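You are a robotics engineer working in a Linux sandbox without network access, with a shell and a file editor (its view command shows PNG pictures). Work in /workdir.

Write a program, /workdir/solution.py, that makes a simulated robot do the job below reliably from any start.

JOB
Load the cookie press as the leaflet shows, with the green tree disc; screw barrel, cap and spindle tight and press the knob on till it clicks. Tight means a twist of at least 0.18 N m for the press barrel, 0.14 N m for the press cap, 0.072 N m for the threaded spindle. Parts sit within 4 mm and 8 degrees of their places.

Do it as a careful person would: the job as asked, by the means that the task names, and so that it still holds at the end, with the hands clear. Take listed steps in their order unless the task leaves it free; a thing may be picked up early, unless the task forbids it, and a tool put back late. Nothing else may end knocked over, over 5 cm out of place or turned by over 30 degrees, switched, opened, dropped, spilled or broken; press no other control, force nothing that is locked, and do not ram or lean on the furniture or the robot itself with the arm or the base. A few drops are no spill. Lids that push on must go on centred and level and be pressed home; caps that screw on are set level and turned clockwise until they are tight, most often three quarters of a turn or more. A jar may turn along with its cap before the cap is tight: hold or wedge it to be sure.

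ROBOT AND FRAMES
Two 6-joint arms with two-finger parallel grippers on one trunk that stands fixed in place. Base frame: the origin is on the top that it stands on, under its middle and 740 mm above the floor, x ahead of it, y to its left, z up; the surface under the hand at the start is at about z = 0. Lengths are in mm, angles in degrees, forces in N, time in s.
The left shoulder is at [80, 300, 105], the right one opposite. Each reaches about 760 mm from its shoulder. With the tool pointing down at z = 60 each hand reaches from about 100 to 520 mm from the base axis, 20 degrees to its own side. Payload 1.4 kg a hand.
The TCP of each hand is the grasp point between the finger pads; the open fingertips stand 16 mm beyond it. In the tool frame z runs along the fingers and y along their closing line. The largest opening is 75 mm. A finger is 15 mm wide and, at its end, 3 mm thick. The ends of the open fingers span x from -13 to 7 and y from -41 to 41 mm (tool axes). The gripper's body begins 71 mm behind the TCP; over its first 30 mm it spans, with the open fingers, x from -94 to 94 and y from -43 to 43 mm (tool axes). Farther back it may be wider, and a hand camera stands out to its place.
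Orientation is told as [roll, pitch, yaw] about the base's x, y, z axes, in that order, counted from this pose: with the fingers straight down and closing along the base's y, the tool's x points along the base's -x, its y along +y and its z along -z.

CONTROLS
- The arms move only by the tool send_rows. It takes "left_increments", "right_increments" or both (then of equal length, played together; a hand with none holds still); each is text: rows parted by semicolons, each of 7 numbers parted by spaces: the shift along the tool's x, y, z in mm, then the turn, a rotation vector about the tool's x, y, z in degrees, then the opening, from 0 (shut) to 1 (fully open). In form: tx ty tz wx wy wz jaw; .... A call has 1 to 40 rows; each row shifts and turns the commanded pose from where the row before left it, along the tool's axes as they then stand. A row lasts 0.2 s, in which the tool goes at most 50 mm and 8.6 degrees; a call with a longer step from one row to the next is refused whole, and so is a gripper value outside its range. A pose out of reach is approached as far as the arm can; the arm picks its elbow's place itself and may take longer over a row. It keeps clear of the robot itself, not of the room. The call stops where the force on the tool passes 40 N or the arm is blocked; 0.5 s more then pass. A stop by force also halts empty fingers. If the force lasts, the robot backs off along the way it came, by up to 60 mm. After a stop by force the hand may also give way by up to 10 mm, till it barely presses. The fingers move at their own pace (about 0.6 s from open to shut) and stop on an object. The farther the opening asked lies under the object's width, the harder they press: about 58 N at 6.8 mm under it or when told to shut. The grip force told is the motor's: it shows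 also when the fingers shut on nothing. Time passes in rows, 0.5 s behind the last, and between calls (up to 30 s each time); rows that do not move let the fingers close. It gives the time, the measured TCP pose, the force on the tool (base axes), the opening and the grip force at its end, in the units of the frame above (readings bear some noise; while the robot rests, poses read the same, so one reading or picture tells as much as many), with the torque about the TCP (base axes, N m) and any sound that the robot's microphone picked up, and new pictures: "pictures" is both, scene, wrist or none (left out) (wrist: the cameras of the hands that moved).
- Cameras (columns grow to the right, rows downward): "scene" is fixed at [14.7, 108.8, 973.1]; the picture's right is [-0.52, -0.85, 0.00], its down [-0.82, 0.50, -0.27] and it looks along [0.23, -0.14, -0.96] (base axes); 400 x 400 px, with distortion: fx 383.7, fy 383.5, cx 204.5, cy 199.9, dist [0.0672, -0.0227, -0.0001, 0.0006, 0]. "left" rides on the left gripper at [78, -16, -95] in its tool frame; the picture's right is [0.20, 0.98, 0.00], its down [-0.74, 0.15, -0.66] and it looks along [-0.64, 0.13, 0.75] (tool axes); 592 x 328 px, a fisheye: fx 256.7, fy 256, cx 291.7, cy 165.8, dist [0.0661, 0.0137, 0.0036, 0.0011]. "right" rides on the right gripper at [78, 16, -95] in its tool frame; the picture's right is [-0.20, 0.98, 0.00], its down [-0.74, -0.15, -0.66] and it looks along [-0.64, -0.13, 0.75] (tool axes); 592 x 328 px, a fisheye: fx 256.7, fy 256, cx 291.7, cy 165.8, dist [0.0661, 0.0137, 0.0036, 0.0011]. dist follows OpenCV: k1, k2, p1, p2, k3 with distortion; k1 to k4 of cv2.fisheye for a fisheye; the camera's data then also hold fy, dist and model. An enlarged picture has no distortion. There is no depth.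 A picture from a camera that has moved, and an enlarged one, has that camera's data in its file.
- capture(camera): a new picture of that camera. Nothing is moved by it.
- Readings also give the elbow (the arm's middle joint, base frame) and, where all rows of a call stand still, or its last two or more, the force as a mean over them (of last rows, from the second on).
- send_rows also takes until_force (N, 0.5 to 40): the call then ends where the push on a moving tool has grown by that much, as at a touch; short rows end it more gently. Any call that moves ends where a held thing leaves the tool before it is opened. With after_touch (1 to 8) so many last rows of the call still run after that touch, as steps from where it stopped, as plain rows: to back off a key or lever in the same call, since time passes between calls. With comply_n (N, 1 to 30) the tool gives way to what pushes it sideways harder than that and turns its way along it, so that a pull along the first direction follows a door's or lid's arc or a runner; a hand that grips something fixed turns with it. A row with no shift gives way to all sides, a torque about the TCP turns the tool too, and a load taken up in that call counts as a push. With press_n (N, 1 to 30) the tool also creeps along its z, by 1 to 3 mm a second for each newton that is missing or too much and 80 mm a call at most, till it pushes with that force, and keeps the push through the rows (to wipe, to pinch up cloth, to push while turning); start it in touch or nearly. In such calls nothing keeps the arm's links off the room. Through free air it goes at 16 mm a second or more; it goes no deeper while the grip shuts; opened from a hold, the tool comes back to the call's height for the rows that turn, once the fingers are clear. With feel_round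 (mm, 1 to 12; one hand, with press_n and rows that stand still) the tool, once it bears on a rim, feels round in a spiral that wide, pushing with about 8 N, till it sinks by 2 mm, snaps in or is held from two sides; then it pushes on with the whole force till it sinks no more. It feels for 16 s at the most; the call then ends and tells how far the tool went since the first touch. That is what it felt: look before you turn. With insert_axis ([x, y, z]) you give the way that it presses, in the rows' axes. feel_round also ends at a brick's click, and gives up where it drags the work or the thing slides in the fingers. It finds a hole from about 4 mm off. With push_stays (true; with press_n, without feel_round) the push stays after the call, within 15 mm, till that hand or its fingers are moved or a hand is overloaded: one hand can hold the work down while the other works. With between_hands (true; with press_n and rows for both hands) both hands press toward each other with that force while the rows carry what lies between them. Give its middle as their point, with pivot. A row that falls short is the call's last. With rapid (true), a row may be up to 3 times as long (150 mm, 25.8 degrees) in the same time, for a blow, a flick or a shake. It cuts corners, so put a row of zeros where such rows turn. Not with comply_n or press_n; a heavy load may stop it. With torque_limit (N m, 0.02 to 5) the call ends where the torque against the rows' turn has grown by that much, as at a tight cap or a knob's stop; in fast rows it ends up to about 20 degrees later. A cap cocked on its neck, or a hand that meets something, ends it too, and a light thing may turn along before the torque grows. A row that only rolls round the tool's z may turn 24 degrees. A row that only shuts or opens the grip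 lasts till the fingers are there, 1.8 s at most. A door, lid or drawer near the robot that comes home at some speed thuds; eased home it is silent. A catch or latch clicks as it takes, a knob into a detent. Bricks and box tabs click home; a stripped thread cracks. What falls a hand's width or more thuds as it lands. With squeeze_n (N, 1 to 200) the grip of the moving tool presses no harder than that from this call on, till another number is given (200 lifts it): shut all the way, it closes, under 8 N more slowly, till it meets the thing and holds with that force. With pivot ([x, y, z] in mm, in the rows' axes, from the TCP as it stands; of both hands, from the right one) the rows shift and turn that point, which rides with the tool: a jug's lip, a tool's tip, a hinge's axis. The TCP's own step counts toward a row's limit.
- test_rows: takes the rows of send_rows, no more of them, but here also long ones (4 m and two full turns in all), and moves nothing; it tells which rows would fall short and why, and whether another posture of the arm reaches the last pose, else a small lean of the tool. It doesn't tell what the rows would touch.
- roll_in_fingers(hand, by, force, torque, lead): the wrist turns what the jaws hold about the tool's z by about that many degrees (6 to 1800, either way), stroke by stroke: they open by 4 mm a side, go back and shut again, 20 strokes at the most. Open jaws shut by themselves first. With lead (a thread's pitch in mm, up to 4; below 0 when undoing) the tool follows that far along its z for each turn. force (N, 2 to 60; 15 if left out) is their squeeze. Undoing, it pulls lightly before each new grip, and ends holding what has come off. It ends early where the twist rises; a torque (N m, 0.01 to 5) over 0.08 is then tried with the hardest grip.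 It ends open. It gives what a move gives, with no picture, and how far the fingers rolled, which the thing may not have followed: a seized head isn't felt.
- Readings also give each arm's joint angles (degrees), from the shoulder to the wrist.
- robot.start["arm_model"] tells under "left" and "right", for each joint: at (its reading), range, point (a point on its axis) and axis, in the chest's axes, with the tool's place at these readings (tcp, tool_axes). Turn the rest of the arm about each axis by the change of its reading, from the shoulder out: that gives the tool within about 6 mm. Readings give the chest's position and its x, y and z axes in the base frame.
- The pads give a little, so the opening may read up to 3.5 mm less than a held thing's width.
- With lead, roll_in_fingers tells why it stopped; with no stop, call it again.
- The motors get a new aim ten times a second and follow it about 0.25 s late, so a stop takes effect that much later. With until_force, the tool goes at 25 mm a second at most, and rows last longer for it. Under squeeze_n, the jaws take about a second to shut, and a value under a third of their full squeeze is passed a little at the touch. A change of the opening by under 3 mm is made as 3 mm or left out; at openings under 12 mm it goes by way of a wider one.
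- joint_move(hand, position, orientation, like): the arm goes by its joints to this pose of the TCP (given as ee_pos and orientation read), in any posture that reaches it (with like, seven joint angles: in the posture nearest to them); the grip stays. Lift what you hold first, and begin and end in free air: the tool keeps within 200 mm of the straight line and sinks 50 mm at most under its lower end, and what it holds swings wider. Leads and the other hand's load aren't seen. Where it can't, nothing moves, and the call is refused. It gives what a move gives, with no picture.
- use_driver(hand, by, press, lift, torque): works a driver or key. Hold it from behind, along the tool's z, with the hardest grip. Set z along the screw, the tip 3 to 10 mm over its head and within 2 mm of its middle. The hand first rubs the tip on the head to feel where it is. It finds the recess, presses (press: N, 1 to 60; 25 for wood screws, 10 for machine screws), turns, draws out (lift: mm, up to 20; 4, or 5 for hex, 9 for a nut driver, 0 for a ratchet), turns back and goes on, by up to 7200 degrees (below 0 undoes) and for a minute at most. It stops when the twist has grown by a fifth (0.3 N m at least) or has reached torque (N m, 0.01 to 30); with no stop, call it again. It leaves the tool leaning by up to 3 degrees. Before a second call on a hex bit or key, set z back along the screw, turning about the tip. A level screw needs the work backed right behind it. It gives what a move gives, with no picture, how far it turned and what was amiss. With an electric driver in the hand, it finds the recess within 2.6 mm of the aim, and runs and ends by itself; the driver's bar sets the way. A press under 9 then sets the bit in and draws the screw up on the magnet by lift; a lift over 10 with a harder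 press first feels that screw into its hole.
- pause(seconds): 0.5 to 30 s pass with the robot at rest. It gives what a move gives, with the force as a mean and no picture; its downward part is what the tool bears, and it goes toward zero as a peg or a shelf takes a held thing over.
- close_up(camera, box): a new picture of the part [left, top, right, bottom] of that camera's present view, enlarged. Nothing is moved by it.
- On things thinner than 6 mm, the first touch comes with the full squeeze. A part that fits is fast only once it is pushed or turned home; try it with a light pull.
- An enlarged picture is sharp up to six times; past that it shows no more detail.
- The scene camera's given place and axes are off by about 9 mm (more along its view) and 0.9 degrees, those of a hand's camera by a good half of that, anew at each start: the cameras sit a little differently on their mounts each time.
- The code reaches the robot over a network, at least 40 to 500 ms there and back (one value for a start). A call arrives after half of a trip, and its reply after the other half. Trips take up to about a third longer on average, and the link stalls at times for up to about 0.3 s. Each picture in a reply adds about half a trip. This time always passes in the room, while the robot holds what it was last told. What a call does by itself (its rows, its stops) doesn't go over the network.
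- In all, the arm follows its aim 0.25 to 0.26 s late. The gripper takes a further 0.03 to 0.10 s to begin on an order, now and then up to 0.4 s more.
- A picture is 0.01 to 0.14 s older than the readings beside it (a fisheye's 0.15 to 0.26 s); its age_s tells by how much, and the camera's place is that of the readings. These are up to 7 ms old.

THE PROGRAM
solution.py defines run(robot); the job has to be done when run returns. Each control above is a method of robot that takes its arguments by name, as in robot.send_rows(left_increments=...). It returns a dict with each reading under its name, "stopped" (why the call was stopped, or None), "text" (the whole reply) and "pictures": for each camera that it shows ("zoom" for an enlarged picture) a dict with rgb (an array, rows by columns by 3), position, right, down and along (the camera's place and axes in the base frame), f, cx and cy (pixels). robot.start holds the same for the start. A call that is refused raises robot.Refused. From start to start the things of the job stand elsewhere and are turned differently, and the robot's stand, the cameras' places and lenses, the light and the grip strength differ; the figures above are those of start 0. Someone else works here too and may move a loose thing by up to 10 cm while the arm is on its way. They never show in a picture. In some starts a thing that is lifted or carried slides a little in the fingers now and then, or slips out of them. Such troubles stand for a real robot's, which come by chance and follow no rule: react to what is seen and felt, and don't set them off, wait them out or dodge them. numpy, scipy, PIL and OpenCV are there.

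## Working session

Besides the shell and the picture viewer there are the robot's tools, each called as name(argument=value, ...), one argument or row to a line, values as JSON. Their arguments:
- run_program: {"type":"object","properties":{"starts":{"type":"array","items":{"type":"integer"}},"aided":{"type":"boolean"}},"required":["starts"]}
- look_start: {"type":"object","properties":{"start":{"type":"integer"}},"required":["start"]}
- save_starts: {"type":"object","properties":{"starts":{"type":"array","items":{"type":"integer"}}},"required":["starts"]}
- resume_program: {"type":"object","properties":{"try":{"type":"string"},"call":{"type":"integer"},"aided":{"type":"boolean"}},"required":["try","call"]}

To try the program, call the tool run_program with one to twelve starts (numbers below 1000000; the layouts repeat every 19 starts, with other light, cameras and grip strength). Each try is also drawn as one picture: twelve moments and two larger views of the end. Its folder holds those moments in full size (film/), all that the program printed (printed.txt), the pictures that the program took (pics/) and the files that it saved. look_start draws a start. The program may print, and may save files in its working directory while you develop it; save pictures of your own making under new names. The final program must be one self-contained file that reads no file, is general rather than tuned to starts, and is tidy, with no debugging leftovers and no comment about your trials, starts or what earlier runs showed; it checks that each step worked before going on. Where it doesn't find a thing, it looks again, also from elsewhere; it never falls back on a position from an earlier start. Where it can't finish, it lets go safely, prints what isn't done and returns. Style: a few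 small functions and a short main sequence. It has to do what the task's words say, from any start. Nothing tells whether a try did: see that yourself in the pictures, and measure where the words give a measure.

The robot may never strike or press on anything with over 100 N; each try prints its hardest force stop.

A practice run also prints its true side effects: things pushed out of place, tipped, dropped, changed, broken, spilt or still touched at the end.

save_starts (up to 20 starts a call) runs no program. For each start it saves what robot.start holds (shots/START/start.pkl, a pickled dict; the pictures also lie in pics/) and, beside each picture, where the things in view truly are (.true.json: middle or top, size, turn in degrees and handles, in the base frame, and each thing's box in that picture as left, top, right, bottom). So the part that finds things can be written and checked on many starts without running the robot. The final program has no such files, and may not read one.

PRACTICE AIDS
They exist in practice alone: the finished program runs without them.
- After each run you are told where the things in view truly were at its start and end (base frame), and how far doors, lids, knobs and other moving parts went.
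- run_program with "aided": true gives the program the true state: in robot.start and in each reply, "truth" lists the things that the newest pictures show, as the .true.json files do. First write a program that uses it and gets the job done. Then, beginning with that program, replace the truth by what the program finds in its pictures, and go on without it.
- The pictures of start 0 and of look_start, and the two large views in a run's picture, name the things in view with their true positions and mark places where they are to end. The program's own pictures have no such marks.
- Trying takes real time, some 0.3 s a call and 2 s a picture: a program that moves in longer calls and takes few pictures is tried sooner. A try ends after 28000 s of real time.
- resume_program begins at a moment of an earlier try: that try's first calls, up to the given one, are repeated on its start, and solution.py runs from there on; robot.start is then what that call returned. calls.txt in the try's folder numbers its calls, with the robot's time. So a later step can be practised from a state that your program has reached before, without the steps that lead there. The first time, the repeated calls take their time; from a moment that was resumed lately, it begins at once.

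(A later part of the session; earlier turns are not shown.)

```bash
cd /workdir && cat src/m_survey.py src/p_hands.py off.py dev.py
```

```text
# ---------------------------------------------------------------- survey

# For the left arm, mirrored for the right: the tool's x, y, z, yaw, pitch and lean.
LOOKOUTS = [(320, 300, 160, 0, 0, 0), (215, 280, 160, -10, 3, 0), (250, 130, 160, -20, 0, 0),
            (220, 30, 170, -100, 5, 25), (160, 80, 270, -45, 35, 0), (220, 160, 190, 0, 40, -30),
            (260, 330, 270, -55, 35, 25)]
PARKING = (230, 340, 210, 5, 20, 0)


def station(arm, x, y, z, yaw, pitch, lean):
    return pose([x, y * arm.side, z], facing(yaw * arm.side, pitch, lean * arm.side))


def tour(arm):
    """Pictures from all of an arm's lookouts."""
    arm.move(arm.line(pose([-10, 0, 150 - arm.aim[2, 3]]) @ arm.aim))
    views = []
    for lookout in LOOKOUTS:
        arm.travel(station(arm, *lookout), pictures="wrist")
        views.append(View(arm, arm.reply["pictures"][arm.name]))
    arm.travel(station(arm, *PARKING))
    return views


# ---------------------------------------------------------------- taking and setting

# The height on the part that meets this spot of the tool, the tool's pitches against the part's
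# axis (the best first), and the squeeze in N.
Grip = namedtuple("Grip", "height spot pitches squeeze")
GRIPS = {
    "disc": Grip(1.2, (2, 0, 12), (12, 20, 4, 28), 25),
    "barrel": Grip(68, (-4, 0, -3), (45, 37, 55, -45, -37, -55, 65, -65, 28, -28), 200),
    "dough": Grip(71, (0, 0, 8), (20, 28, 12, 36, 45), 4.5),
    "piston": Grip(19, (2, 0, 11), (12, 20, 28, 4), 200),
    "cap": Grip(8, (1, 0, 10), (12, 20, 28, 4), 200),
    "spindle": Grip(89, (-1, 0, 4), (25, 30, 20, 36), 200),
    "knob": Grip(9, (1, 0, 10), (22, 28, 16, 35), 200),
}
YAWS = np.arange(-180, 180, 6.0)


def lifted(frame, by):
    return pose(np.multiply.outer(by, UP)) @ frame


def backed(tool, by):
    return tool @ pose(-by * UP)


def spun(frame, yaws):
    return frame @ pose(axes=turn(np.multiply.outer(yaws, UP)))


def holding(grip, pitch):
    """The frame of a part in that of the tool which grips it."""
    return pose(grip.spot) @ np.linalg.inv(pose(grip.height * UP, facing(0, pitch)))


def girth(part, height):
    radii = np.arange(0, 40, 0.25)
    return 2 * radii[part.gap(carry(part.frame, np.outer(radii, X) + height * UP)) <= 0].max()


def ease(arm, tools, opening, but=(), dip=0):
    """How well the arm can stand at each pose: the least of its room in the joints and to things."""
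    q, room = arm.joints(tools)
    return np.minimum(room, arm.clearance(q, opening, but, dip)) + 0.03 * np.minimum(room, 60)


def outline(parts):
    return np.concatenate([part.edges(part.middle + [300, 200, 100], 6)[0] for part in parts])


def nearby(table, part):
    return [other for other in table.things() if norm(other.middle - part.middle) < 150]


def stance(arm, part, grip, opening, worth):
    """The best way to come at a part. worth tells for each pitch how well it serves afterwards."""
    frames = [part.frame]
    if part.name in ("barrel", "dough", "disc"):
        frames.append(part.frame @ pose(part.height * UP, turn(180 * X)))
    options = []
    for frame, (pitch, later) in itertools.product(frames, worth.items()):
        tools = spun(frame, YAWS) @ np.linalg.inv(holding(grip, pitch))
        tools = tools[tools[:, 2, 2] < -0.4]
        if len(tools):
            score = np.minimum(ease(arm, tools, opening, [part], 14), ease(arm, backed(tools, 45), OPEN) + 3)
            score -= 0.01 * norm(turn_of(tools[:, :3, :3] @ arm.tool[:3, :3].T))
            options.append((min(score.max(), later, 16) - grip.pitches.index(pitch), pitch, tools[score.argmax()], frame))
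    score, pitch, tool, part.frame = max(options, key=lambda option: option[0])
    return score, pitch, tool


def measure_load(arm, view):
    """Finds how the load sits in the fingers."""
    part = arm.load
    pivot = arm.tool @ pose(GRIPS[part.name].spot)
    merit = fit([part], [view], (2, 0.7, 2), (1, 3, 1), pivot, nearby(arm.table, part))
    arm.hold = np.linalg.inv(arm.tool) @ part.frame
    return merit


def take(arm, part, seat, lift=45):
    grip = GRIPS[part.name]
    width = girth(part, grip.height)
    opening = min(width + 22, OPEN)
    worth = {pitch: ease(arm, spun(seat, YAWS) @ np.linalg.inv(holding(grip, pitch)), opening, [part, *arm.table.press]).max()
             for pitch in grip.pitches}
    score, pitch, tool = stance(arm, part, grip, opening, worth)
    arm.opening = OPEN
    arm.travel(backed(tool, 45))
    before = part.frame
    tilt = 0.5 if abs(part.axis[2]) > 0.998 else 3
    merit = fit([part], [arm.zoom(outline([part]), 25)], 4, tilt, others=nearby(arm.table, part))
    tool = part.frame @ np.linalg.inv(before) @ tool
    arm.opening = opening
    arm.move(arm.line(backed(tool, 25)) )
    arm.move(arm.line(tool, 7), rest=1)
    arm.settle()
    arm.opening = 0
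    arm.move(rest=6, squeeze_n=grip.squeeze)
    arm.load, arm.hold = part, np.linalg.inv(arm.tool) @ part.frame
    arm.move(arm.line(lifted(arm.aim, lift), 8), rest=1)
    measure_load(arm, arm.zoom(outline([part])))


def bring(arm, seat, yaw, target, height):
    """Holds the load a little above its seat, right over it. seat gives the seat's frame."""
    part = arm.load

    def over():
        return spun(lifted(seat(), height), yaw) @ np.linalg.inv(arm.hold)
    arm.travel(lifted(over(), 15))
    for _ in range(2):
        arm.move(arm.line(over(), 6))
        arm.settle(part.at(0))
        view = arm.zoom(outline([part, target[0]]))
        measure_load(arm, view)
        fit(target, [view], (3, 3, 1.5), 0.2, others=[part])
    arm.move(arm.line(over(), 6))
    arm.settle(part.at(0))


def release(arm, by=10, lift=40):
    part, arm.load = arm.load, None
    arm.jaws(arm.width + by)
    arm.move(arm.line(lifted(arm.aim, lift), 8))


def sweep(arm, part, grip, pitches):
    """The pitch and the yaws, clockwise, of the longest free stroke round a part's axis."""
    options = []
    for pitch in pitches:
        tools = spun(standing(part.at(0)), YAWS) @ np.linalg.inv(holding(grip, pitch))
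        free = ease(arm, tools, OPEN, arm.table.press + [part], 14) > 9
        labels = ndimage.label(np.tile(free, 2))[0]
        run = np.flatnonzero(labels == np.bincount(labels, labels > 0).argmax()) if free.any() else np.zeros(1)
        options.append((min(6 * np.ptp(run), 150) - 2 * abs(pitch - 12), pitch, -180 + 6 * run.mean(), min(6 * np.ptp(run), 150)))
    score, pitch, middle, span = max(options)
    return score, pitch, middle + span / 2, span


"""offline helpers"""
from dev import *
import glob, json, types
from mont import mont, scatter
def tru(s): return truth({'truth':json.load(open(f'/workdir/shots/{s%19}/pics/000_scene.true.json'))['things']})
def survey(s):
    f=glob.glob(f'/workdir/runs/00[678]_start{s}/survey.pkl')[0]
    vs,st=pickle.load(open(f,'rb')); rb=types.SimpleNamespace(start=st)
    tb=Table(); arms=[Arm(rb,'left',tb),Arm(rb,'right',tb)]
    return arms,[thaw(d,arms[d['name']=='right']) for d in vs]
def calibrated(s):
    vs,st=pickle.load(open(f'/workdir/cal/{s}.pkl','rb')); rb=types.SimpleNamespace(start=st)
    tb=Table(); arms=[Arm(rb,'left',tb),Arm(rb,'right',tb)]; views=[thaw(d,arms[d['name']=='right']) for d in vs]
    for v in views: v.arm.offsets=v.offsets; v.arm.mount=v.mount
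    return arms,views
import os
def ref_table(s,tb):
    P,G=pickle.load(open(f'/workdir/ref/{s}.pkl','rb')); T=tru(s)
    for n in P: tb.parts[n]=Part(n,frame=P[n])
    t=T['leaflet']; R=turn((t['yaw']+90)*UP); foot=np.array(t['centre'])*[1,1,0]-96*R[:,0]
    Rl=R@turn(25*Y); tb.leaflet=(G@pose(foot+Rl@[40,0,146],Rl),np.array([40,210,150]))
    for k in (-62,62): tb.fixtures.append(pillar('disc2',carry(G,(T['disc']['centre']+k*turn(T['disc']['yaw']*UP)@X)*[1,1,0]),24,24))
    return G
def setup(robot):
    s=int(os.getcwd().split('start')[-1]); robot=Spy(robot)
    vs,st=pickle.load(open(f'/workdir/cal/{s}.pkl','rb')); tb=Table(); now=robot.start; robot.start=st
    arms=[Arm(robot,'left',tb),Arm(robot,'right',tb)]; robot.start=now
    for d in vs: a=arms[d['name']=='right']; a.offsets=d['offsets']; a.mount=d['mount']
    for a in arms: a.read(now); a.order=a.reading; a.goal=a.q
    ref_table(s,tb); watch(robot); return robot,arms,tb

def watch(robot):
    """log every single-view fit with an overlay"""
    plain=core.fit; count=[0]
    def fit(parts,views,*a,**k):
        f0=parts[0].frame.copy(); c0=parts[0].middle; m=plain(parts,views,*a,**k); p=parts[0]
        if len(views)<=2:
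            count[0]+=1; name=f'f{robot.n:03d}_{count[0]:02d}_{p.name}'
            cv2.imwrite(name+'.jpg',draw(views[-1],parts,others=k.get('others',a[3] if len(a)>3 else ())),[1,90])
            log('  fit',name,round(m,2),'at',np.round(p.at(0),1),'moved',np.round(p.middle-c0,1),'tilt',round(angle(p.axis,UP),1),'by',round(angle(p.axis,f0[:3,2]),1))
        return m
    core.fit=fit
def rel(robot,*names):
    T=robot.truth; r=np.array(T['ring']['centre'])
    log('  TRUTH ring',r,T['ring']['yaw'],T['ring']['tilt'],*[f"{n} {np.array(T[n]['centre'])-r*[1,1,0]} yaw {T[n]['yaw']} tilt {T[n]['tilt']}" for n in names])
"""dev harness: logs every call to log.txt and keeps replies in log.pkl"""
import sys; sys.path.insert(0,'/workdir')
import pickle, time, traceback, numpy as np
import core
from core import *
np.set_printoptions(precision=2,suppress=True,linewidth=220)
F=None
def log(*a):
    global F
    if F is None: F=open('log.txt','w')
    print(*a,file=F,flush=True)
def extra(r): return [l for l in r['text'].split('\n') if not l.startswith(('left_','right_','chest','clock')) and 'allow a turn' not in l and 'times; it has' not in l]
def short(n): return n.replace('press ','').replace('chilled ','').replace('threaded ','').replace('nose ','').replace(' log','').replace('tree ','')
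def truth(r): return {short(t['name']):t for t in r.get('truth',[])}
class Spy:
    def __init__(s,robot): s.robot=robot; s.start=robot.start; s.Refused=robot.Refused; s.n=0; s.clock=0; s.truth=truth(robot.start)
    def __getattr__(s,name):
        def call(**kw):
            r=getattr(s.robot,name)(**kw); s.n+=1; s.clock=r.get('clock',s.clock); s.truth.update(truth(r))
            h=[k[:-11] for k in kw if k.endswith('_increments')] or ([kw['hand']] if 'hand' in kw else [])
            o={k:v for k,v in kw.items() if not k.endswith('_increments') and k!='pictures'}
            if h:
                h=h[0]; n=kw.get(h+'_increments','').count(';')+1
                log(f' #{s.n} {s.clock} {h[0]} n{n}',o or '',r[h+'_ee_pos'],r[h+'_orientation'],'F',r.get(h+'_mean force',r[h+'_force']),r[h+'_moment'],'w',r[h+'_grip_width'],r[h+'_finger_force'],r['stopped'] or '',extra(r) or '')
            return r
        return call
def freeze(v):
    d={k:x for k,x in v.__dict__.items() if k not in ('tones','fingers','hues')}; a=d.pop('arm'); d['name']=a.name; d['offsets']=a.offsets; d['mount']=a.mount; return d
def thaw(d,arm=None):
    v=View.__new__(View); v.__dict__.update(d); v.arm=arm; v.grain=d.get('grain',1.0); return v

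def true_part(T,name,yawsign=1):
    t=T[name]; p=Part(name); c=np.array(t['centre'],float); ax=UP
    p.frame=standing(c-ax*p.height/2,ax); return p
def draw(view,parts,scale=1,col=(0,255,255),fing=False,others=()):
    im=cv2.resize(view.rgb[...,::-1].copy(),None,fx=scale,fy=scale,interpolation=cv2.INTER_CUBIC)
    if fing:
        m=cv2.resize(view.fingers.astype(np.uint8),None,fx=scale,fy=scale); cv2.drawContours(im,cv2.findContours(m,cv2.RETR_LIST,cv2.CHAIN_APPROX_NONE)[0],-1,(255,0,255),1)
    for p in parts:
        P,_=p.edges(view.eye,2.0); px=view.project(P); ok=view.clear(px)
        for b in [*parts,*others]: ok&=~b.hides(P,view.eye)
        for u in (px[ok]+0.5)*scale-0.5: cv2.circle(im,tuple(int(v) for v in u*8),6,col,-1,cv2.LINE_AA,3)
    return im
```

run_program(
  starts=[2],
  aided=true,
)

```text
start 2: the program ran to its end; ended at 90 s after 84 calls; force stops 0; side effects: press barrel is still touched; picture: runs/014_start2/film.png
truly, at the start (base frame, mm): press nose ring middle [235.0, -29.0, 11.0], turned -80.0 degrees; tree disc middle [235.0, 160.0, 23.0], turned -90.0 degrees; chilled dough log middle [335.0, 205.0, 47.0], turned -90.0 degrees; piston middle [186.0, -138.0, 19.0], turned 134.0 degrees; press barrel middle [351.0, 135.0, 32.0], turned 89.0 degrees; press cap middle [356.0, -181.0, 21.0], turned -130.0 degrees; threaded spindle middle [327.0, -247.0, 62.0], turned -89.0 degrees; press knob middle [245.0, -216.0, 18.0], turned -45.0 degrees; parts board middle [275.0, -198.0, 18.0], turned -89.0 degrees; star disc middle [235.0, 222.0, 23.0], turned -90.0 degrees; disc board middle [290.0, 160.0, 11.0], turned -90.0 degrees; cross disc middle [235.0, 98.0, 23.0], turned -90.0 degrees; leaflet middle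 [534.0, -17.0, 133.0], turned -94.0 degrees
truly, at the end (base frame, mm): press nose ring middle [234.0, -28.0, 11.0], turned -80.0 degrees; tree disc middle [234.0, -28.0, 12.0], turned -94.0 degrees; chilled dough log middle [335.0, 205.0, 47.0], turned -90.0 degrees; piston middle [186.0, -138.0, 19.0], turned 134.0 degrees; press barrel middle [234.0, -28.0, 70.0], turned 73.0 degrees; press cap middle [356.0, -181.0, 21.0], turned -130.0 degrees; threaded spindle middle [327.0, -247.0, 62.0], turned -89.0 degrees; press knob middle [245.0, -216.0, 18.0], turned -45.0 degrees; cross disc middle [235.0, 98.0, 23.0], turned -90.0 degrees; parts board middle [275.0, -198.0, 18.0], turned -89.0 degrees; disc board middle [290.0, 160.0, 11.0], turned -90.0 degrees; star disc middle [235.0, 222.0, 23.0], turned -90.0 degrees; leaflet middle [534.0, -17.0, 133.0], turned -94.0 degrees
```

```bash
cd /workdir && cat src/c_calib.py fake.py build.sh mont.py
```

```text
# ---------------------------------------------------------------- calibration

FINGERTIPS = np.array([[5.3, -38.6, 15.0], [5.3, 38.6, 15.0]])     # open, in the tool's frame


def matched_rays(views):
    """For pairs of views, the rays to the features that both show."""
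    sift, matcher = cv2.SIFT_create(900, contrastThreshold=0.015), cv2.BFMatcher()
    features = []
    for view in views:
        points, looks = sift.detectAndCompute(cv2.cvtColor(view.rgb, cv2.COLOR_RGB2GRAY), None)
        features.append((view.rays(np.array([p.pt for p in points]) - 0.25), looks))
    for i, j in itertools.combinations(range(len(views)), 2):
        pairs = [(m.queryIdx, m.trainIdx) for m, rival in matcher.knnMatch(features[i][1], features[j][1], k=2)
                 if m.distance < 0.72 * rival.distance]
        pairs = np.array(pairs, int).reshape(-1, 2)
        a, b = features[i][0][pairs[:, 0]], features[j][0][pairs[:, 1]]
        moved = angle(a, b) > 1
        if moved.sum() >= 15:
            yield i, j, a[moved], b[moved]


def fingertip_rays(views):
    """Rays to the tips of the open fingers, which stay dark and in place while the hand moves."""
    view, zoom = views[0], 4
    grey = np.percentile([v.rgb[..., 0] for v in views], 75, axis=0).astype(np.float32)
    grey = cv2.resize(grey, None, fx=zoom, fy=zoom, interpolation=cv2.INTER_CUBIC)
    rays = []
    for tip in FINGERTIPS:
        end, root = view.project(carry(view.tool, np.array([tip, tip - 15 * UP])))
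        corner = ((end - 40) * zoom).astype(int)
        patch = grey[corner[1]:corner[1] + 80 * zoom, corner[0]:corner[0] + 80 * zoom]
        dark = patch < (np.percentile(patch, 4) + np.median(patch)) / 2
        labels = ndimage.label(dark)[0]
        finger = labels == np.bincount(labels[-1][labels[-1] > 0], minlength=1).argmax()
        pixels = (np.argwhere(finger)[:, ::-1] + corner + 0.5) / zoom - 0.5
        reach = pixels @ unit(end - root)
        rays.append(view.rays(pixels[reach > reach.max() - 1.2].mean(0)))
    return np.array(rays)


def calibrate(arms, views):
    """Finds each arm's joint offsets and camera mount, such that all views agree.

    The unknowns are six offsets and six mount errors an arm, and each view's play in the joints.
    """
    pairs = list(matched_rays(views))
    if len(pairs) < 2 * len(views):
        raise Trouble("the hand cameras show too little to calibrate the arms by")
    tips = [fingertip_rays([v for v in views if v.arm is arm]) for arm in arms]
    mounts = [arm.mount for arm in arms]
    spread = np.concatenate([[1.5, 0.7, 1, 2.5, 2.5, 2.5, 5, 5, 5, 0.5, 0.5, 0.5]] * len(arms)
                            + [[0.12, 0.08, 0.1, 0.2, 0.2, 0.2]] * len(views))
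    owner = [arms.index(view.arm) for view in views]
    columns = [np.r_[12 * k:12 * k + 12, 12 * len(arms) + 6 * i + np.arange(6)] for i, k in enumerate(owner)]

    def mount(k, x):
        return pose(mounts[k][:3, 3] + x[..., 6:9], turn(x[..., 9:12]) @ mounts[k][:3, :3])

    def nudged(x):
        return x + 1e-3 * np.eye(len(x) + 1, len(x), -1)

    def add(where, misses, tolerance, weight):
        slope = (misses[1:] - misses[0]) / 1e-3
        weighted = slope * weight / (1 + (misses[0] / tolerance) ** 2) ** 2
        np.add.at(curvature, np.ix_(where, where), weighted @ slope.T)
        np.add.at(gradient, where, weighted @ misses[0])

    x = np.zeros(len(spread))
    for tolerance in np.r_[np.geomspace(4, 0.2, 12), 0.2, 0.2]:
        curvature, gradient = np.diag(spread ** -2), x / spread ** 2
        frames = []
        for view, k, where in zip(views, owner, columns):
            y = nudged(x[where])
            frames.append(view.arm.links.forward(view.q + y[:, :6] + y[:, 12:])[0] @ mount(k, y))
        for i, j, a, b in pairs:
            one, other = frames[i][np.r_[0:19, [0] * 18]], frames[j][np.r_[[0] * 19, 1:19]]
            base = unit(other[:, None, :3, 3] - one[:, None, :3, 3])
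            a, b = a @ np.swapaxes(one[:, :3, :3], 1, 2), b @ np.swapaxes(other[:, :3, :3], 1, 2)
            gap = np.sum(np.cross(a, b) * base, -1) / np.hypot(norm(np.cross(a, base)), norm(np.cross(b, base)))
            add(np.r_[columns[i], columns[j]], np.degrees(gap), tolerance, 0.3 / tolerance ** 2)
        for k, seen in enumerate(tips):
            where = np.arange(12 * k, 12 * k + 12)
            expected = unit(carry(np.linalg.inv(mount(k, nudged(x[where]))), FINGERTIPS))
            add(where, np.degrees(expected - seen).reshape(13, -1), 10 * tolerance, TIPW)
        x -= np.linalg.solve(curvature, gradient)
    for k, arm in enumerate(arms):
        arm.offsets, arm.mount = x[12 * k:12 * k + 6], mount(k, x[12 * k:12 * k + 12])
    for i, view in enumerate(views):
        view.q = view.q + x[columns[i][12:]]
        view.place()


TIPW = 40
"""python fake.py START : dry run of solution.py on an ideal blind robot"""
import sys,os,runpy; sys.path.insert(0,'/workdir')
from off import *
class Fake:
    class Refused(Exception): pass
    def __init__(s,n):
        s.cmd={}; s.vs,s.start=pickle.load(open(f'/workdir/cal/{n}.pkl','rb')); s.start['truth']=json.load(open(f'/workdir/shots/{n%19}/pics/000_scene.true.json'))['things']; s.r=dict(s.start); s.r['stopped']=None; s.r['text']=''
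    def send_rows(s,**kw):
        for h in ('left','right'):
            if h+'_increments' not in kw: continue
            if h not in s.cmd:
                T=pose(s.r[h+'_ee_pos'],Rotation.from_euler('xyz',s.r[h+'_orientation'],degrees=True).as_matrix()@HANGING)
                K=Linkage(s.start['arm_model'][h],np.array(s.start['chest position'])); s.cmd[h]=[T,K,K.inverse(T)[0]]
            T,K,q=s.cmd[h]; Ts=[]
            rows=np.array([r.split() for r in kw[h+'_increments'].split(';')],float); assert len(rows)<=40
            for r in rows:
                assert norm(r[:3])<=50 and norm(r[3:6])<=8.6 and 0<=r[6]<=1,r
                T=T@pose(r[:3],turn(r[3:6])); Ts.append(T)
            for c,room in zip(*K.inverse(np.array(Ts))):
                assert room>0,room
                q=np.clip(q,c-FRICTION,c+FRICTION)
            s.cmd[h]=[T,K,q]; T=K.forward(q)[0]
            s.r[h+'_ee_pos']=np.round(T[:3,3],2).tolist(); s.r[h+'_orientation']=np.round(Rotation.from_matrix(T[:3,:3]@HANGING).as_euler('xyz',degrees=True),2).tolist()
            s.r[h+'_grip_width']=max(75*r[6],20); s.r['clock']+=0.2*len(rows)+0.7
        return dict(s.r)
    def capture(s,camera): return dict(s.r)
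    def pause(s,seconds): return dict(s.r)
    def close_up(s,camera,box):
        assert 0<=box[0]<box[2]<=592 and 0<=box[1]<box[3]<=328,box
        def rd(r): return pose(r[camera+'_ee_pos'],Rotation.from_euler('xyz',r[camera+'_orientation'],degrees=True).as_matrix()@HANGING)
        C=rd(s.r)@np.linalg.inv(rd(s.start))@camera_pose(s.start['pictures'][camera])
        return dict(s.r,pictures={'zoom':dict(rgb=np.zeros((592,592,3),np.uint8),f=900,cx=296,cy=296,position=C[:3,3],right=C[:3,0],down=C[:3,1],along=C[:3,2])})
n=int(sys.argv[1]); d=f'/workdir/tmp/fake_start{n}'; os.makedirs(d,exist_ok=True); os.chdir(d)
t=time.time(); f=Fake(n); runpy.run_path('/workdir/solution.py')['run'](f); print('sim',f.r['clock'],'cpu',time.time()-t)
cat /workdir/src/*.py > /workdir/core.py
import sys, cv2, numpy as np
def mont(files, out, cols=3, scale=1.0):
    ims=[cv2.imread(f) if isinstance(f,str) else f for f in files]
    ims=[cv2.resize(i,None,fx=scale,fy=scale,interpolation=cv2.INTER_CUBIC if scale>1 else cv2.INTER_AREA) for i in ims]
    h=max(i.shape[0] for i in ims); w=max(i.shape[1] for i in ims)
    rows=(len(ims)+cols-1)//cols
    M=np.zeros((rows*h,cols*w,3),np.uint8)
    for k,i in enumerate(ims):
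        M[k//cols*h:k//cols*h+i.shape[0],k%cols*w:k%cols*w+i.shape[1]]=i
        if isinstance(files[k],str):
            cv2.putText(M,files[k].split('/')[-1][:-4],(k%cols*w+3,k//cols*h+12),cv2.FONT_HERSHEY_SIMPLEX,0.4,(0,255,255),1)
    cv2.imwrite(out,M)
if __name__=='__main__':
    mont(sys.argv[4:],sys.argv[1],int(sys.argv[2]),float(sys.argv[3]))
def scatter(series,title='',size=(250,220),ylim=None):
    im=np.full((size[1],size[0],3),255,np.uint8); A=np.concatenate([np.c_[x,y] for x,y in series]); lo=A.min(0); hi=A.max(0)+1e-6
    if ylim: lo[1],hi[1]=ylim
    f=lambda x,y:(int(10+(x-lo[0])/(hi[0]-lo[0])*(size[0]-20)),int(size[1]-10-(y-lo[1])/(hi[1]-lo[1])*(size[1]-30)))
    cv2.line(im,f(lo[0],0),f(hi[0],0),(200,200,200)); cv2.line(im,f(0,lo[1]),f(0,hi[1]),(200,200,200))
    for (x,y),c in zip(series,[(255,0,0),(0,150,0),(0,0,255),(0,0,0),(200,0,200),(0,150,200)]*3):
        for a,b in zip(x,y): cv2.circle(im,f(a,b),2,c,-1)
    cv2.putText(im,f'{title} x{lo[0]:.2f}..{hi[0]:.2f} y{lo[1]:.2f}..{hi[1]:.2f}',(2,12),0,0.35,(0,0,0)); return im
```

```bash
cd /workdir && cut -c1-230 runs/014_start2/log.txt; ls runs/014_start2; python mont.py tmp/m.png 4 0.6 runs/014_start2/f*_*.jpg
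```

```text
 #1 1.2 l n2  [399.2, 296.1, 150.0] [-0.6, -0.2, 0.4] F [0.2, 0.3, 0.3] [0.03, -0.03, 0.03] w 75.0 0.0  
 #2 3.8 l n10  [221.4, 355.3, 209.6] [5.0, -18.2, 1.9] F [0.35, -1.03, 2.36] [-0.02, 0.06, 0.05] w 75.0 0.1  
 #3 4.8 r n2  [401.5, -296.0, 150.6] [0.4, -1.0, -0.4] F [-8.1, 0.1, -2.4] [0.01, -0.06, 0.01] w 75.0 0.0  
 #4 7.2 r n9  [242.1, -334.9, 215.5] [-0.2, -23.1, -4.0] F [0.6, 1.75, 2.24] [-0.03, 0.09, -0.07] w 75.0 0.0  
DISC
 #5 10.7 l n14  [233.6, 171.3, 82.8] [3.0, -9.7, -65.1] F [-0.21, -0.49, 2.33] [0.0, 0.04, 0.06] w 75.0 0.1  
  fit f006_01_disc 0.73 at [238.  149.3  24.5] moved [ 2.5 -0.2 -1.7] tilt 0.2 by 0.2
 #7 12.0 l n2  [237.0, 170.9, 61.3] [2.8, -9.3, -64.8] F [-0.8, -0.7, 2.4] [0.05, 0.03, 0.03] w 69.0 0.0  
 #8 13.6 l n5  [240.6, 163.9, 36.7] [2.9, -9.7, -64.9] F [0.3, 0.5, 3.4] [0.04, 0.02, -0.06] w 69.0 0.0  
 #9 14.3 l n1  [243.6, 165.0, 36.1] [3.3, -9.6, -64.4] F [-4.2, 2.7, -2.1] [0.0, 0.1, -0.06] w 69.0 0.2  
 #10 15.1 l n1  [245.2, 163.1, 38.5] [3.6, -10.1, -64.7] F [0.8, 0.6, -2.5] [-0.04, 0.05, 0.02] w 69.0 0.1  
 #11 15.8 l n1  [242.8, 165.0, 37.4] [3.6, -10.1, -64.7] F [3.7, -3.2, 0.8] [0.01, 0.1, -0.05] w 69.0 0.0  
 #12 16.6 l n1  [244.2, 163.7, 37.1] [3.6, -9.6, -64.7] F [-3.7, 3.3, -1.3] [-0.08, -0.01, -0.08] w 69.0 0.0  
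 #13 17.4 l n1  [243.5, 164.2, 38.1] [3.5, -9.7, -64.7] F [3.2, -3.4, 0.8] [0.01, -0.08, 0.06] w 69.0 0.0  
 #14 20.7 l n7 {'squeeze_n': 25} [242.4, 165.3, 38.1] [3.2, -9.8, -65.1] F [2.7, -2.72, 0.3] [0.06, -0.06, 0.07] w 45.7 22.4  
 #15 22.7 l n7  [244.7, 164.4, 83.2] [3.2, -9.8, -65.0] F [-0.5, -0.1, -3.7] [0.02, -0.08, 0.06] w 45.7 23.2  
  fit f016_02_disc 0.84 at [240.1 149.4  69.4] moved [-0.1  0.7 -0.3] tilt 0.8 by 0.9
hold [ 1.58  0.44 14.52] [-0.22  0.   -0.98]
ease 20.075118152569253 -6.0
 #17 25.5 l n10  [238.5, -23.5, 66.0] [4.2, -11.6, -69.5] F [-2.09, 4.29, -0.62] [0.03, 0.09, -0.1] w 45.7 23.0  
 #18 26.7 l n3  [238.5, -22.6, 50.6] [4.2, -11.1, -69.3] F [-0.3, -0.1, 3.2] [0.02, 0.1, -0.06] w 45.7 23.0  
 #19 27.4 l n1  [240.2, -22.9, 50.3] [4.5, -11.5, -69.6] F [2.1, -7.0, -0.4] [0.05, 0.12, 0.06] w 45.7 23.0  
  fit f020_03_disc 0.82 at [230.5 -35.9  36.3] moved [-0.1  0.1  0.1] tilt 0.1 by 0.1
  fit f020_04_ring 0.59 at [235.4 -39.5   4. ] moved [ 5.7 -2.9  0. ] tilt 0.3 by 0.3
 #21 28.8 l n2  [246.0, -25.8, 51.3] [4.5, -11.9, -69.6] F [-2.7, 6.5, -1.1] [0.03, -0.07, 0.05] w 45.7 22.4  
 #22 29.5 l n1  [246.9, -28.1, 51.1] [4.4, -11.6, -69.6] F [-3.7, 5.1, -1.3] [-0.06, -0.08, 0.07] w 45.7 22.9  
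 #23 30.3 l n1  [246.2, -24.8, 49.1] [4.4, -11.3, -69.6] F [3.2, -7.7, 1.3] [0.1, -0.01, 0.07] w 45.7 22.6  
 #24 31.1 l n1  [245.2, -27.1, 50.5] [4.5, -11.7, -70.0] F [0.8, -3.8, -1.6] [0.03, 0.01, 0.07] w 45.7 23.0  
 #25 31.8 l n1  [246.9, -26.9, 51.0] [4.3, -11.9, -69.4] F [-1.4, 1.1, -1.6] [0.07, -0.05, -0.05] w 45.7 23.1  
 #26 32.7 l n1  [244.2, -24.4, 49.6] [4.4, -11.5, -69.4] F [0.4, -0.4, -2.0] [-0.06, 0.03, -0.13] w 45.7 22.1  
  fit f027_05_disc 0.81 at [234.2 -37.6  35.2] moved [ 0.1 -0.1 -0.1] tilt 0.1 by 0.1
  fit f027_06_ring 0.62 at [232.5 -40.2   4.2] moved [-2.9 -0.6  0.2] tilt 0.6 by 0.4
 #28 33.9 l n1  [241.8, -25.1, 49.5] [4.4, -11.4, -69.5] F [3.9, -6.4, -0.3] [-0.04, 0.08, -0.08] w 45.7 22.6  
 #29 34.6 l n1  [242.1, -25.8, 50.1] [4.5, -11.5, -69.5] F [-2.5, 6.4, -2.2] [-0.01, 0.05, -0.1] w 45.7 22.7  
 #30 35.4 l n1  [243.8, -26.2, 51.0] [4.5, -11.7, -69.2] F [-3.6, 4.3, -0.7] [-0.07, -0.01, -0.07] w 45.7 22.9  
 #31 36.1 l n1  [242.9, -26.6, 51.1] [4.5, -11.7, -69.4] F [-1.7, 4.0, 0.0] [-0.1, 0.05, -0.04] w 45.7 23.1  
  TRUTH ring [235. -29.  11.] -80.0 0 disc [ 0.  0. 34.] yaw -94.0 tilt 1
 #33 37.2 l n2  [242.3, -27.1, 44.9] [4.4, -11.2, -69.4] F [0.0, 0.2, 2.1] [0.04, 0.1, -0.06] w 45.7 23.1  
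 #34 38.0 l n1  [243.4, -25.9, 43.2] [4.5, -11.5, -69.2] F [1.9, -5.1, -1.2] [0.07, 0.08, -0.06] w 45.7 22.2  
 #35 38.7 l n1  [242.7, -27.4, 44.1] [4.5, -11.9, -69.4] F [0.8, -0.7, -2.9] [0.04, 0.06, -0.04] w 45.7 22.7  
 #36 39.5 l n1  [243.3, -26.6, 43.9] [4.6, -11.7, -69.3] F [-2.2, 4.1, -0.7] [-0.06, 0.03, -0.03] w 45.7 22.5  
disc [ 0.47  0.12 25.1 ]
  TRUTH ring [235. -29.  11.] -80.0 0 disc [ 0.  0. 27.] yaw -94.0 tilt 1
 #38 40.9 l n3  [243.0, -26.5, 44.1] [4.7, -11.6, -69.3] F [0.25, 0.63, 0.08] [-0.08, 0.06, -0.07] w 55.8 0.1  
 #39 42.5 l n5  [245.3, -27.3, 82.9] [4.8, -12.0, -69.2] F [0.4, -0.6, -3.3] [-0.1, 0.04, -0.06] w 55.8 0.1  
  fit f040_07_disc 0.6 at [233.4 -39.3  14.2] moved [ 0.9  0.7 -0.1] tilt 1.4 by 1.4
  TRUTH ring [235. -29.  11.] -80.0 0 disc [ 0.  0. 11.] yaw -94.0 tilt 0
BARREL
 #42 47.7 l n15  [304.4, 137.1, 63.4] [23.3, -42.8, -21.7] F [1.72, -4.19, 0.66] [0.03, 0.1, -0.06] w 74.6 0.2  
  fit f043_08_barrel 0.44 at [407.4 123.   30.9] moved [ 5.3  5.3 -1.5] tilt 89.1 by 0.6
 #44 49.2 l n3  [322.1, 146.3, 45.7] [24.5, -41.8, -22.0] F [-0.7, -0.9, 3.0] [0.08, -0.01, 0.07] w 68.9 0.1  
 #45 50.8 l n5  [345.8, 143.3, 32.8] [23.9, -44.1, -20.9] F [-2.9, 2.3, 4.4] [-0.11, 0.0, 0.09] w 68.7 0.0  
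 #46 51.6 l n1  [343.7, 144.4, 33.5] [23.9, -43.5, -21.2] F [-0.5, -1.3, 0.9] [-0.23, -0.13, 0.06] w 68.7 0.1  
 #47 52.4 l n1  [343.9, 144.6, 33.0] [23.9, -43.0, -21.2] F [-2.6, 2.2, 4.9] [-0.28, -0.15, 0.12] w 68.7 0.1  
 #48 53.1 l n1  [344.4, 143.8, 32.4] [23.7, -43.3, -21.1] F [1.9, -2.9, 7.6] [-0.36, 0.02, -0.05] w 68.7 0.1  
 #49 53.9 l n1  [344.6, 143.7, 31.9] [23.7, -43.4, -21.2] F [0.4, -1.6, 8.1] [-0.44, -0.01, -0.02] w 68.7 0.1  
 #50 54.7 l n1  [344.1, 144.2, 31.7] [23.8, -43.1, -21.4] F [1.8, -1.9, 10.5] [-0.44, -0.02, -0.06] w 68.7 0.0  
 #51 56.8 l n7 {'squeeze_n': 200} [342.0, 146.1, 30.6] [24.2, -42.3, -21.7] F [1.74, -2.6, 7.59] [-0.15, -0.08, 0.05] w 46.6 57.9  
 #52 59.2 l n9  [328.5, 154.4, 79.8] [25.3, -37.3, -23.9] F [1.0, 0.5, -5.2] [0.0, -0.08, 0.04] w 46.6 58.0  
  fit f053_09_barrel 0.57 at [394.5 131.1  72.9] moved [ 1.2  1.2 -1.9] tilt 84.9 by 0.4
hold [-50.24   0.54  47.04] [ 0.71  0.01 -0.71]
ease 17.18010505648737 60.0
 #54 65.6 l n24  [233.4, -30.4, 106.9] [-1.0, 40.6, 45.2] F [-4.9, 2.53, -1.26] [0.04, -0.14, -0.03] w 46.6 58.2  
 #55 66.7 l n3  [233.0, -30.7, 92.3] [-0.8, 40.9, 45.4] F [-0.6, 0.5, 3.6] [0.08, -0.05, -0.09] w 46.6 57.7  
 #56 67.5 l n1  [233.1, -31.2, 91.9] [-0.9, 41.0, 45.5] F [-0.2, 1.1, 1.4] [0.12, -0.03, -0.05] w 46.6 57.9  
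 #57 68.3 l n1  [233.0, -31.4, 93.5] [-1.1, 41.2, 45.2] F [-3.5, 2.1, -1.8] [0.11, -0.11, 0.01] w 46.6 57.9  
 #58 69.0 l n1  [232.8, -31.3, 93.7] [-1.1, 41.2, 45.2] F [-3.8, 2.6, -2.1] [0.08, -0.09, 0.03] w 46.6 58.3  
 #59 69.8 l n1  [232.4, -31.8, 94.8] [-1.5, 41.8, 44.7] F [-5.0, 2.8, 0.0] [0.1, -0.07, 0.02] w 46.6 57.9  
 #60 70.5 l n1  [231.9, -32.3, 94.9] [-1.1, 41.8, 45.1] F [-4.0, 2.3, -0.2] [-0.06, -0.06, -0.07] w 46.6 58.1  
  fit f061_10_barrel 0.37 at [234.2 -40.8  37.8] moved [ 1.4 -0.2  2.4] tilt 0.2 by 0.5
  fit f061_11_ring 0.15 at [232.6 -41.1   1.4] moved [ 0.1 -0.9 -2.8] tilt 0.6 by 0.1
 #62 71.8 l n1  [230.9, -32.6, 89.4] [-0.3, 41.9, 45.8] F [-0.3, -0.2, 2.2] [0.07, -0.06, -0.04] w 46.6 57.9  
 #63 72.5 l n1  [230.6, -33.3, 88.4] [-0.6, 42.1, 45.8] F [1.0, -0.6, -2.4] [0.06, -0.08, -0.02] w 46.6 57.9  
 #64 73.3 l n1  [231.8, -33.4, 90.2] [-0.9, 42.0, 45.4] F [-1.4, 1.3, -3.8] [-0.06, 0.0, 0.02] w 46.6 58.0  
 #65 74.1 l n1  [231.5, -32.7, 89.5] [-1.2, 42.0, 45.1] F [3.8, -2.0, -0.6] [-0.01, 0.09, 0.03] w 46.6 57.7  
 #66 74.8 l n1  [231.0, -32.2, 88.4] [-0.9, 42.0, 45.5] F [5.5, -4.2, -1.4] [-0.04, 0.07, 0.0] w 46.6 58.0  
  fit f067_12_barrel 0.31 at [232.1 -41.1  29.8] moved [-0.4 -0.2 -1.4] tilt 0.7 by 0.6
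  fit f067_13_ring 0.28 at [232.9 -40.4   3.7] moved [0.3 0.6 2.3] tilt 0.7 by 0.1
 #68 76.0 l n1  [231.8, -31.6, 92.7] [-1.2, 42.0, 45.2] F [0.9, -0.7, -4.3] [-0.08, 0.01, 0.05] w 46.6 57.9  
 #69 76.8 l n1  [229.1, -32.0, 94.1] [-1.4, 41.7, 44.5] F [4.9, -2.3, -2.0] [-0.09, 0.09, -0.01] w 46.6 58.0  
 #70 77.6 l n1  [232.1, -31.8, 91.6] [-0.7, 41.4, 45.6] F [-5.7, 4.5, -1.2] [-0.11, 0.04, 0.01] w 46.6 58.0  
 #71 78.3 l n1  [233.3, -33.2, 93.5] [-0.8, 41.3, 45.7] F [5.0, -3.3, -2.4] [-0.07, 0.06, -0.05] w 46.6 58.3  
 #72 79.2 l n1  [232.2, -31.2, 92.1] [-1.0, 41.1, 45.5] F [6.4, -4.1, -0.9] [0.0, 0.14, 0.04] w 46.6 57.8  
 #73 80.0 l n1  [232.3, -31.7, 92.1] [-1.2, 41.2, 45.1] F [-6.2, 2.9, -2.5] [0.05, -0.04, 0.04] w 46.6 58.2  
  TRUTH ring [235. -29.  11.] -80.0 0 barrel [ 0.  0. 85.] yaw 73.0 tilt 1
 #75 81.2 l n3  [232.1, -30.9, 89.9] [-1.2, 41.2, 44.8] F [-1.04, -0.1, 1.8] [0.13, 0.01, 0.04] w 46.6 58.2  
foot [ 0.63  1.08 27.36] [-1.04 -0.1   1.8 ] [ 0.09 -0.1   0.08 -0.18 -0.15  0.47]
 #76 82.4 l n3  [232.0, -30.3, 87.4] [-1.1, 41.2, 44.8] F [-1.8, 0.59, 1.36] [0.13, 0.02, 0.04] w 46.6 57.8  
foot [ 0.52  1.71 24.84] [-1.8   0.59  1.36] [ 0.16 -0.16  0.03 -0.26 -0.16  0.63]
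 #77 83.6 l n3  [232.0, -30.6, 86.9] [-1.2, 41.2, 44.7] F [-2.1, 0.97, 1.18] [0.13, 0.0, 0.02] w 46.6 58.0  
foot [ 0.57  1.35 24.34] [-2.1   0.97  1.18] [ 0.12 -0.05  0.24 -0.51 -0.16  0.63]
 #78 84.7 l n3  [231.4, -30.3, 84.1] [-1.2, 41.2, 44.7] F [-0.16, -0.4, 1.44] [0.11, 0.02, 0.0] w 46.6 57.9  
foot [-0.03  1.65 21.54] [-0.16 -0.4   1.44] [ 0.09  0.02 -0.06 -0.26 -0.15  0.6 ]
 #79 85.9 l n3  [231.2, -30.3, 80.8] [-1.1, 41.3, 44.8] F [0.19, -0.42, 1.51] [0.13, 0.0, 0.03] w 46.6 58.0  
foot [-0.36  1.64 18.23] [ 0.19 -0.42  1.51] [ 0.1  -0.11 -0.25  0.01 -0.06  0.57]
 #80 87.1 l n3  [231.5, -30.6, 79.5] [-1.3, 41.2, 44.6] F [-0.03, 0.24, 1.46] [0.13, 0.03, 0.04] w 46.6 57.9  
foot [ 0.13  1.28 16.93] [-0.03  0.24  1.46] [ 0.07 -0.06 -0.09 -0.08 -0.15  0.61]
 #81 88.2 l n3  [232.1, -30.5, 78.0] [-1.1, 41.3, 44.8] F [-0.97, 0.03, 1.81] [0.09, 0.08, 0.01] w 46.6 58.3  
foot [ 0.56  1.42 15.41] [-0.97  0.03  1.81] [ 0.17 -0.19  0.16 -0.38 -0.06  0.66]
 #82 89.4 l n3  [231.0, -30.5, 76.6] [-1.1, 41.5, 44.8] F [-0.16, 0.35, 2.81] [0.17, -0.02, 0.0] w 46.6 57.5  
foot [-0.7   1.29 14.02] [-0.16  0.35  2.81] [ 0.11 -0.02 -0.07 -0.3   0.14  0.59]
  TRUTH ring [234. -28.  11.] -80.0 1 barrel [ 0.  0. 70.] yaw 73.0 tilt 1
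calls.txt
f006_01_disc.jpg
f016_02_disc.jpg
f020_03_disc.jpg
f020_04_ring.jpg
f027_05_disc.jpg
f027_06_ring.jpg
f040_07_disc.jpg
f043_08_barrel.jpg
f053_09_barrel.jpg
f061_10_barrel.jpg
f061_11_ring.jpg
f067_12_barrel.jpg
f067_13_ring.jpg
film
film.png
log.txt
pics
printed.txt
solution.py
state.pkl
```

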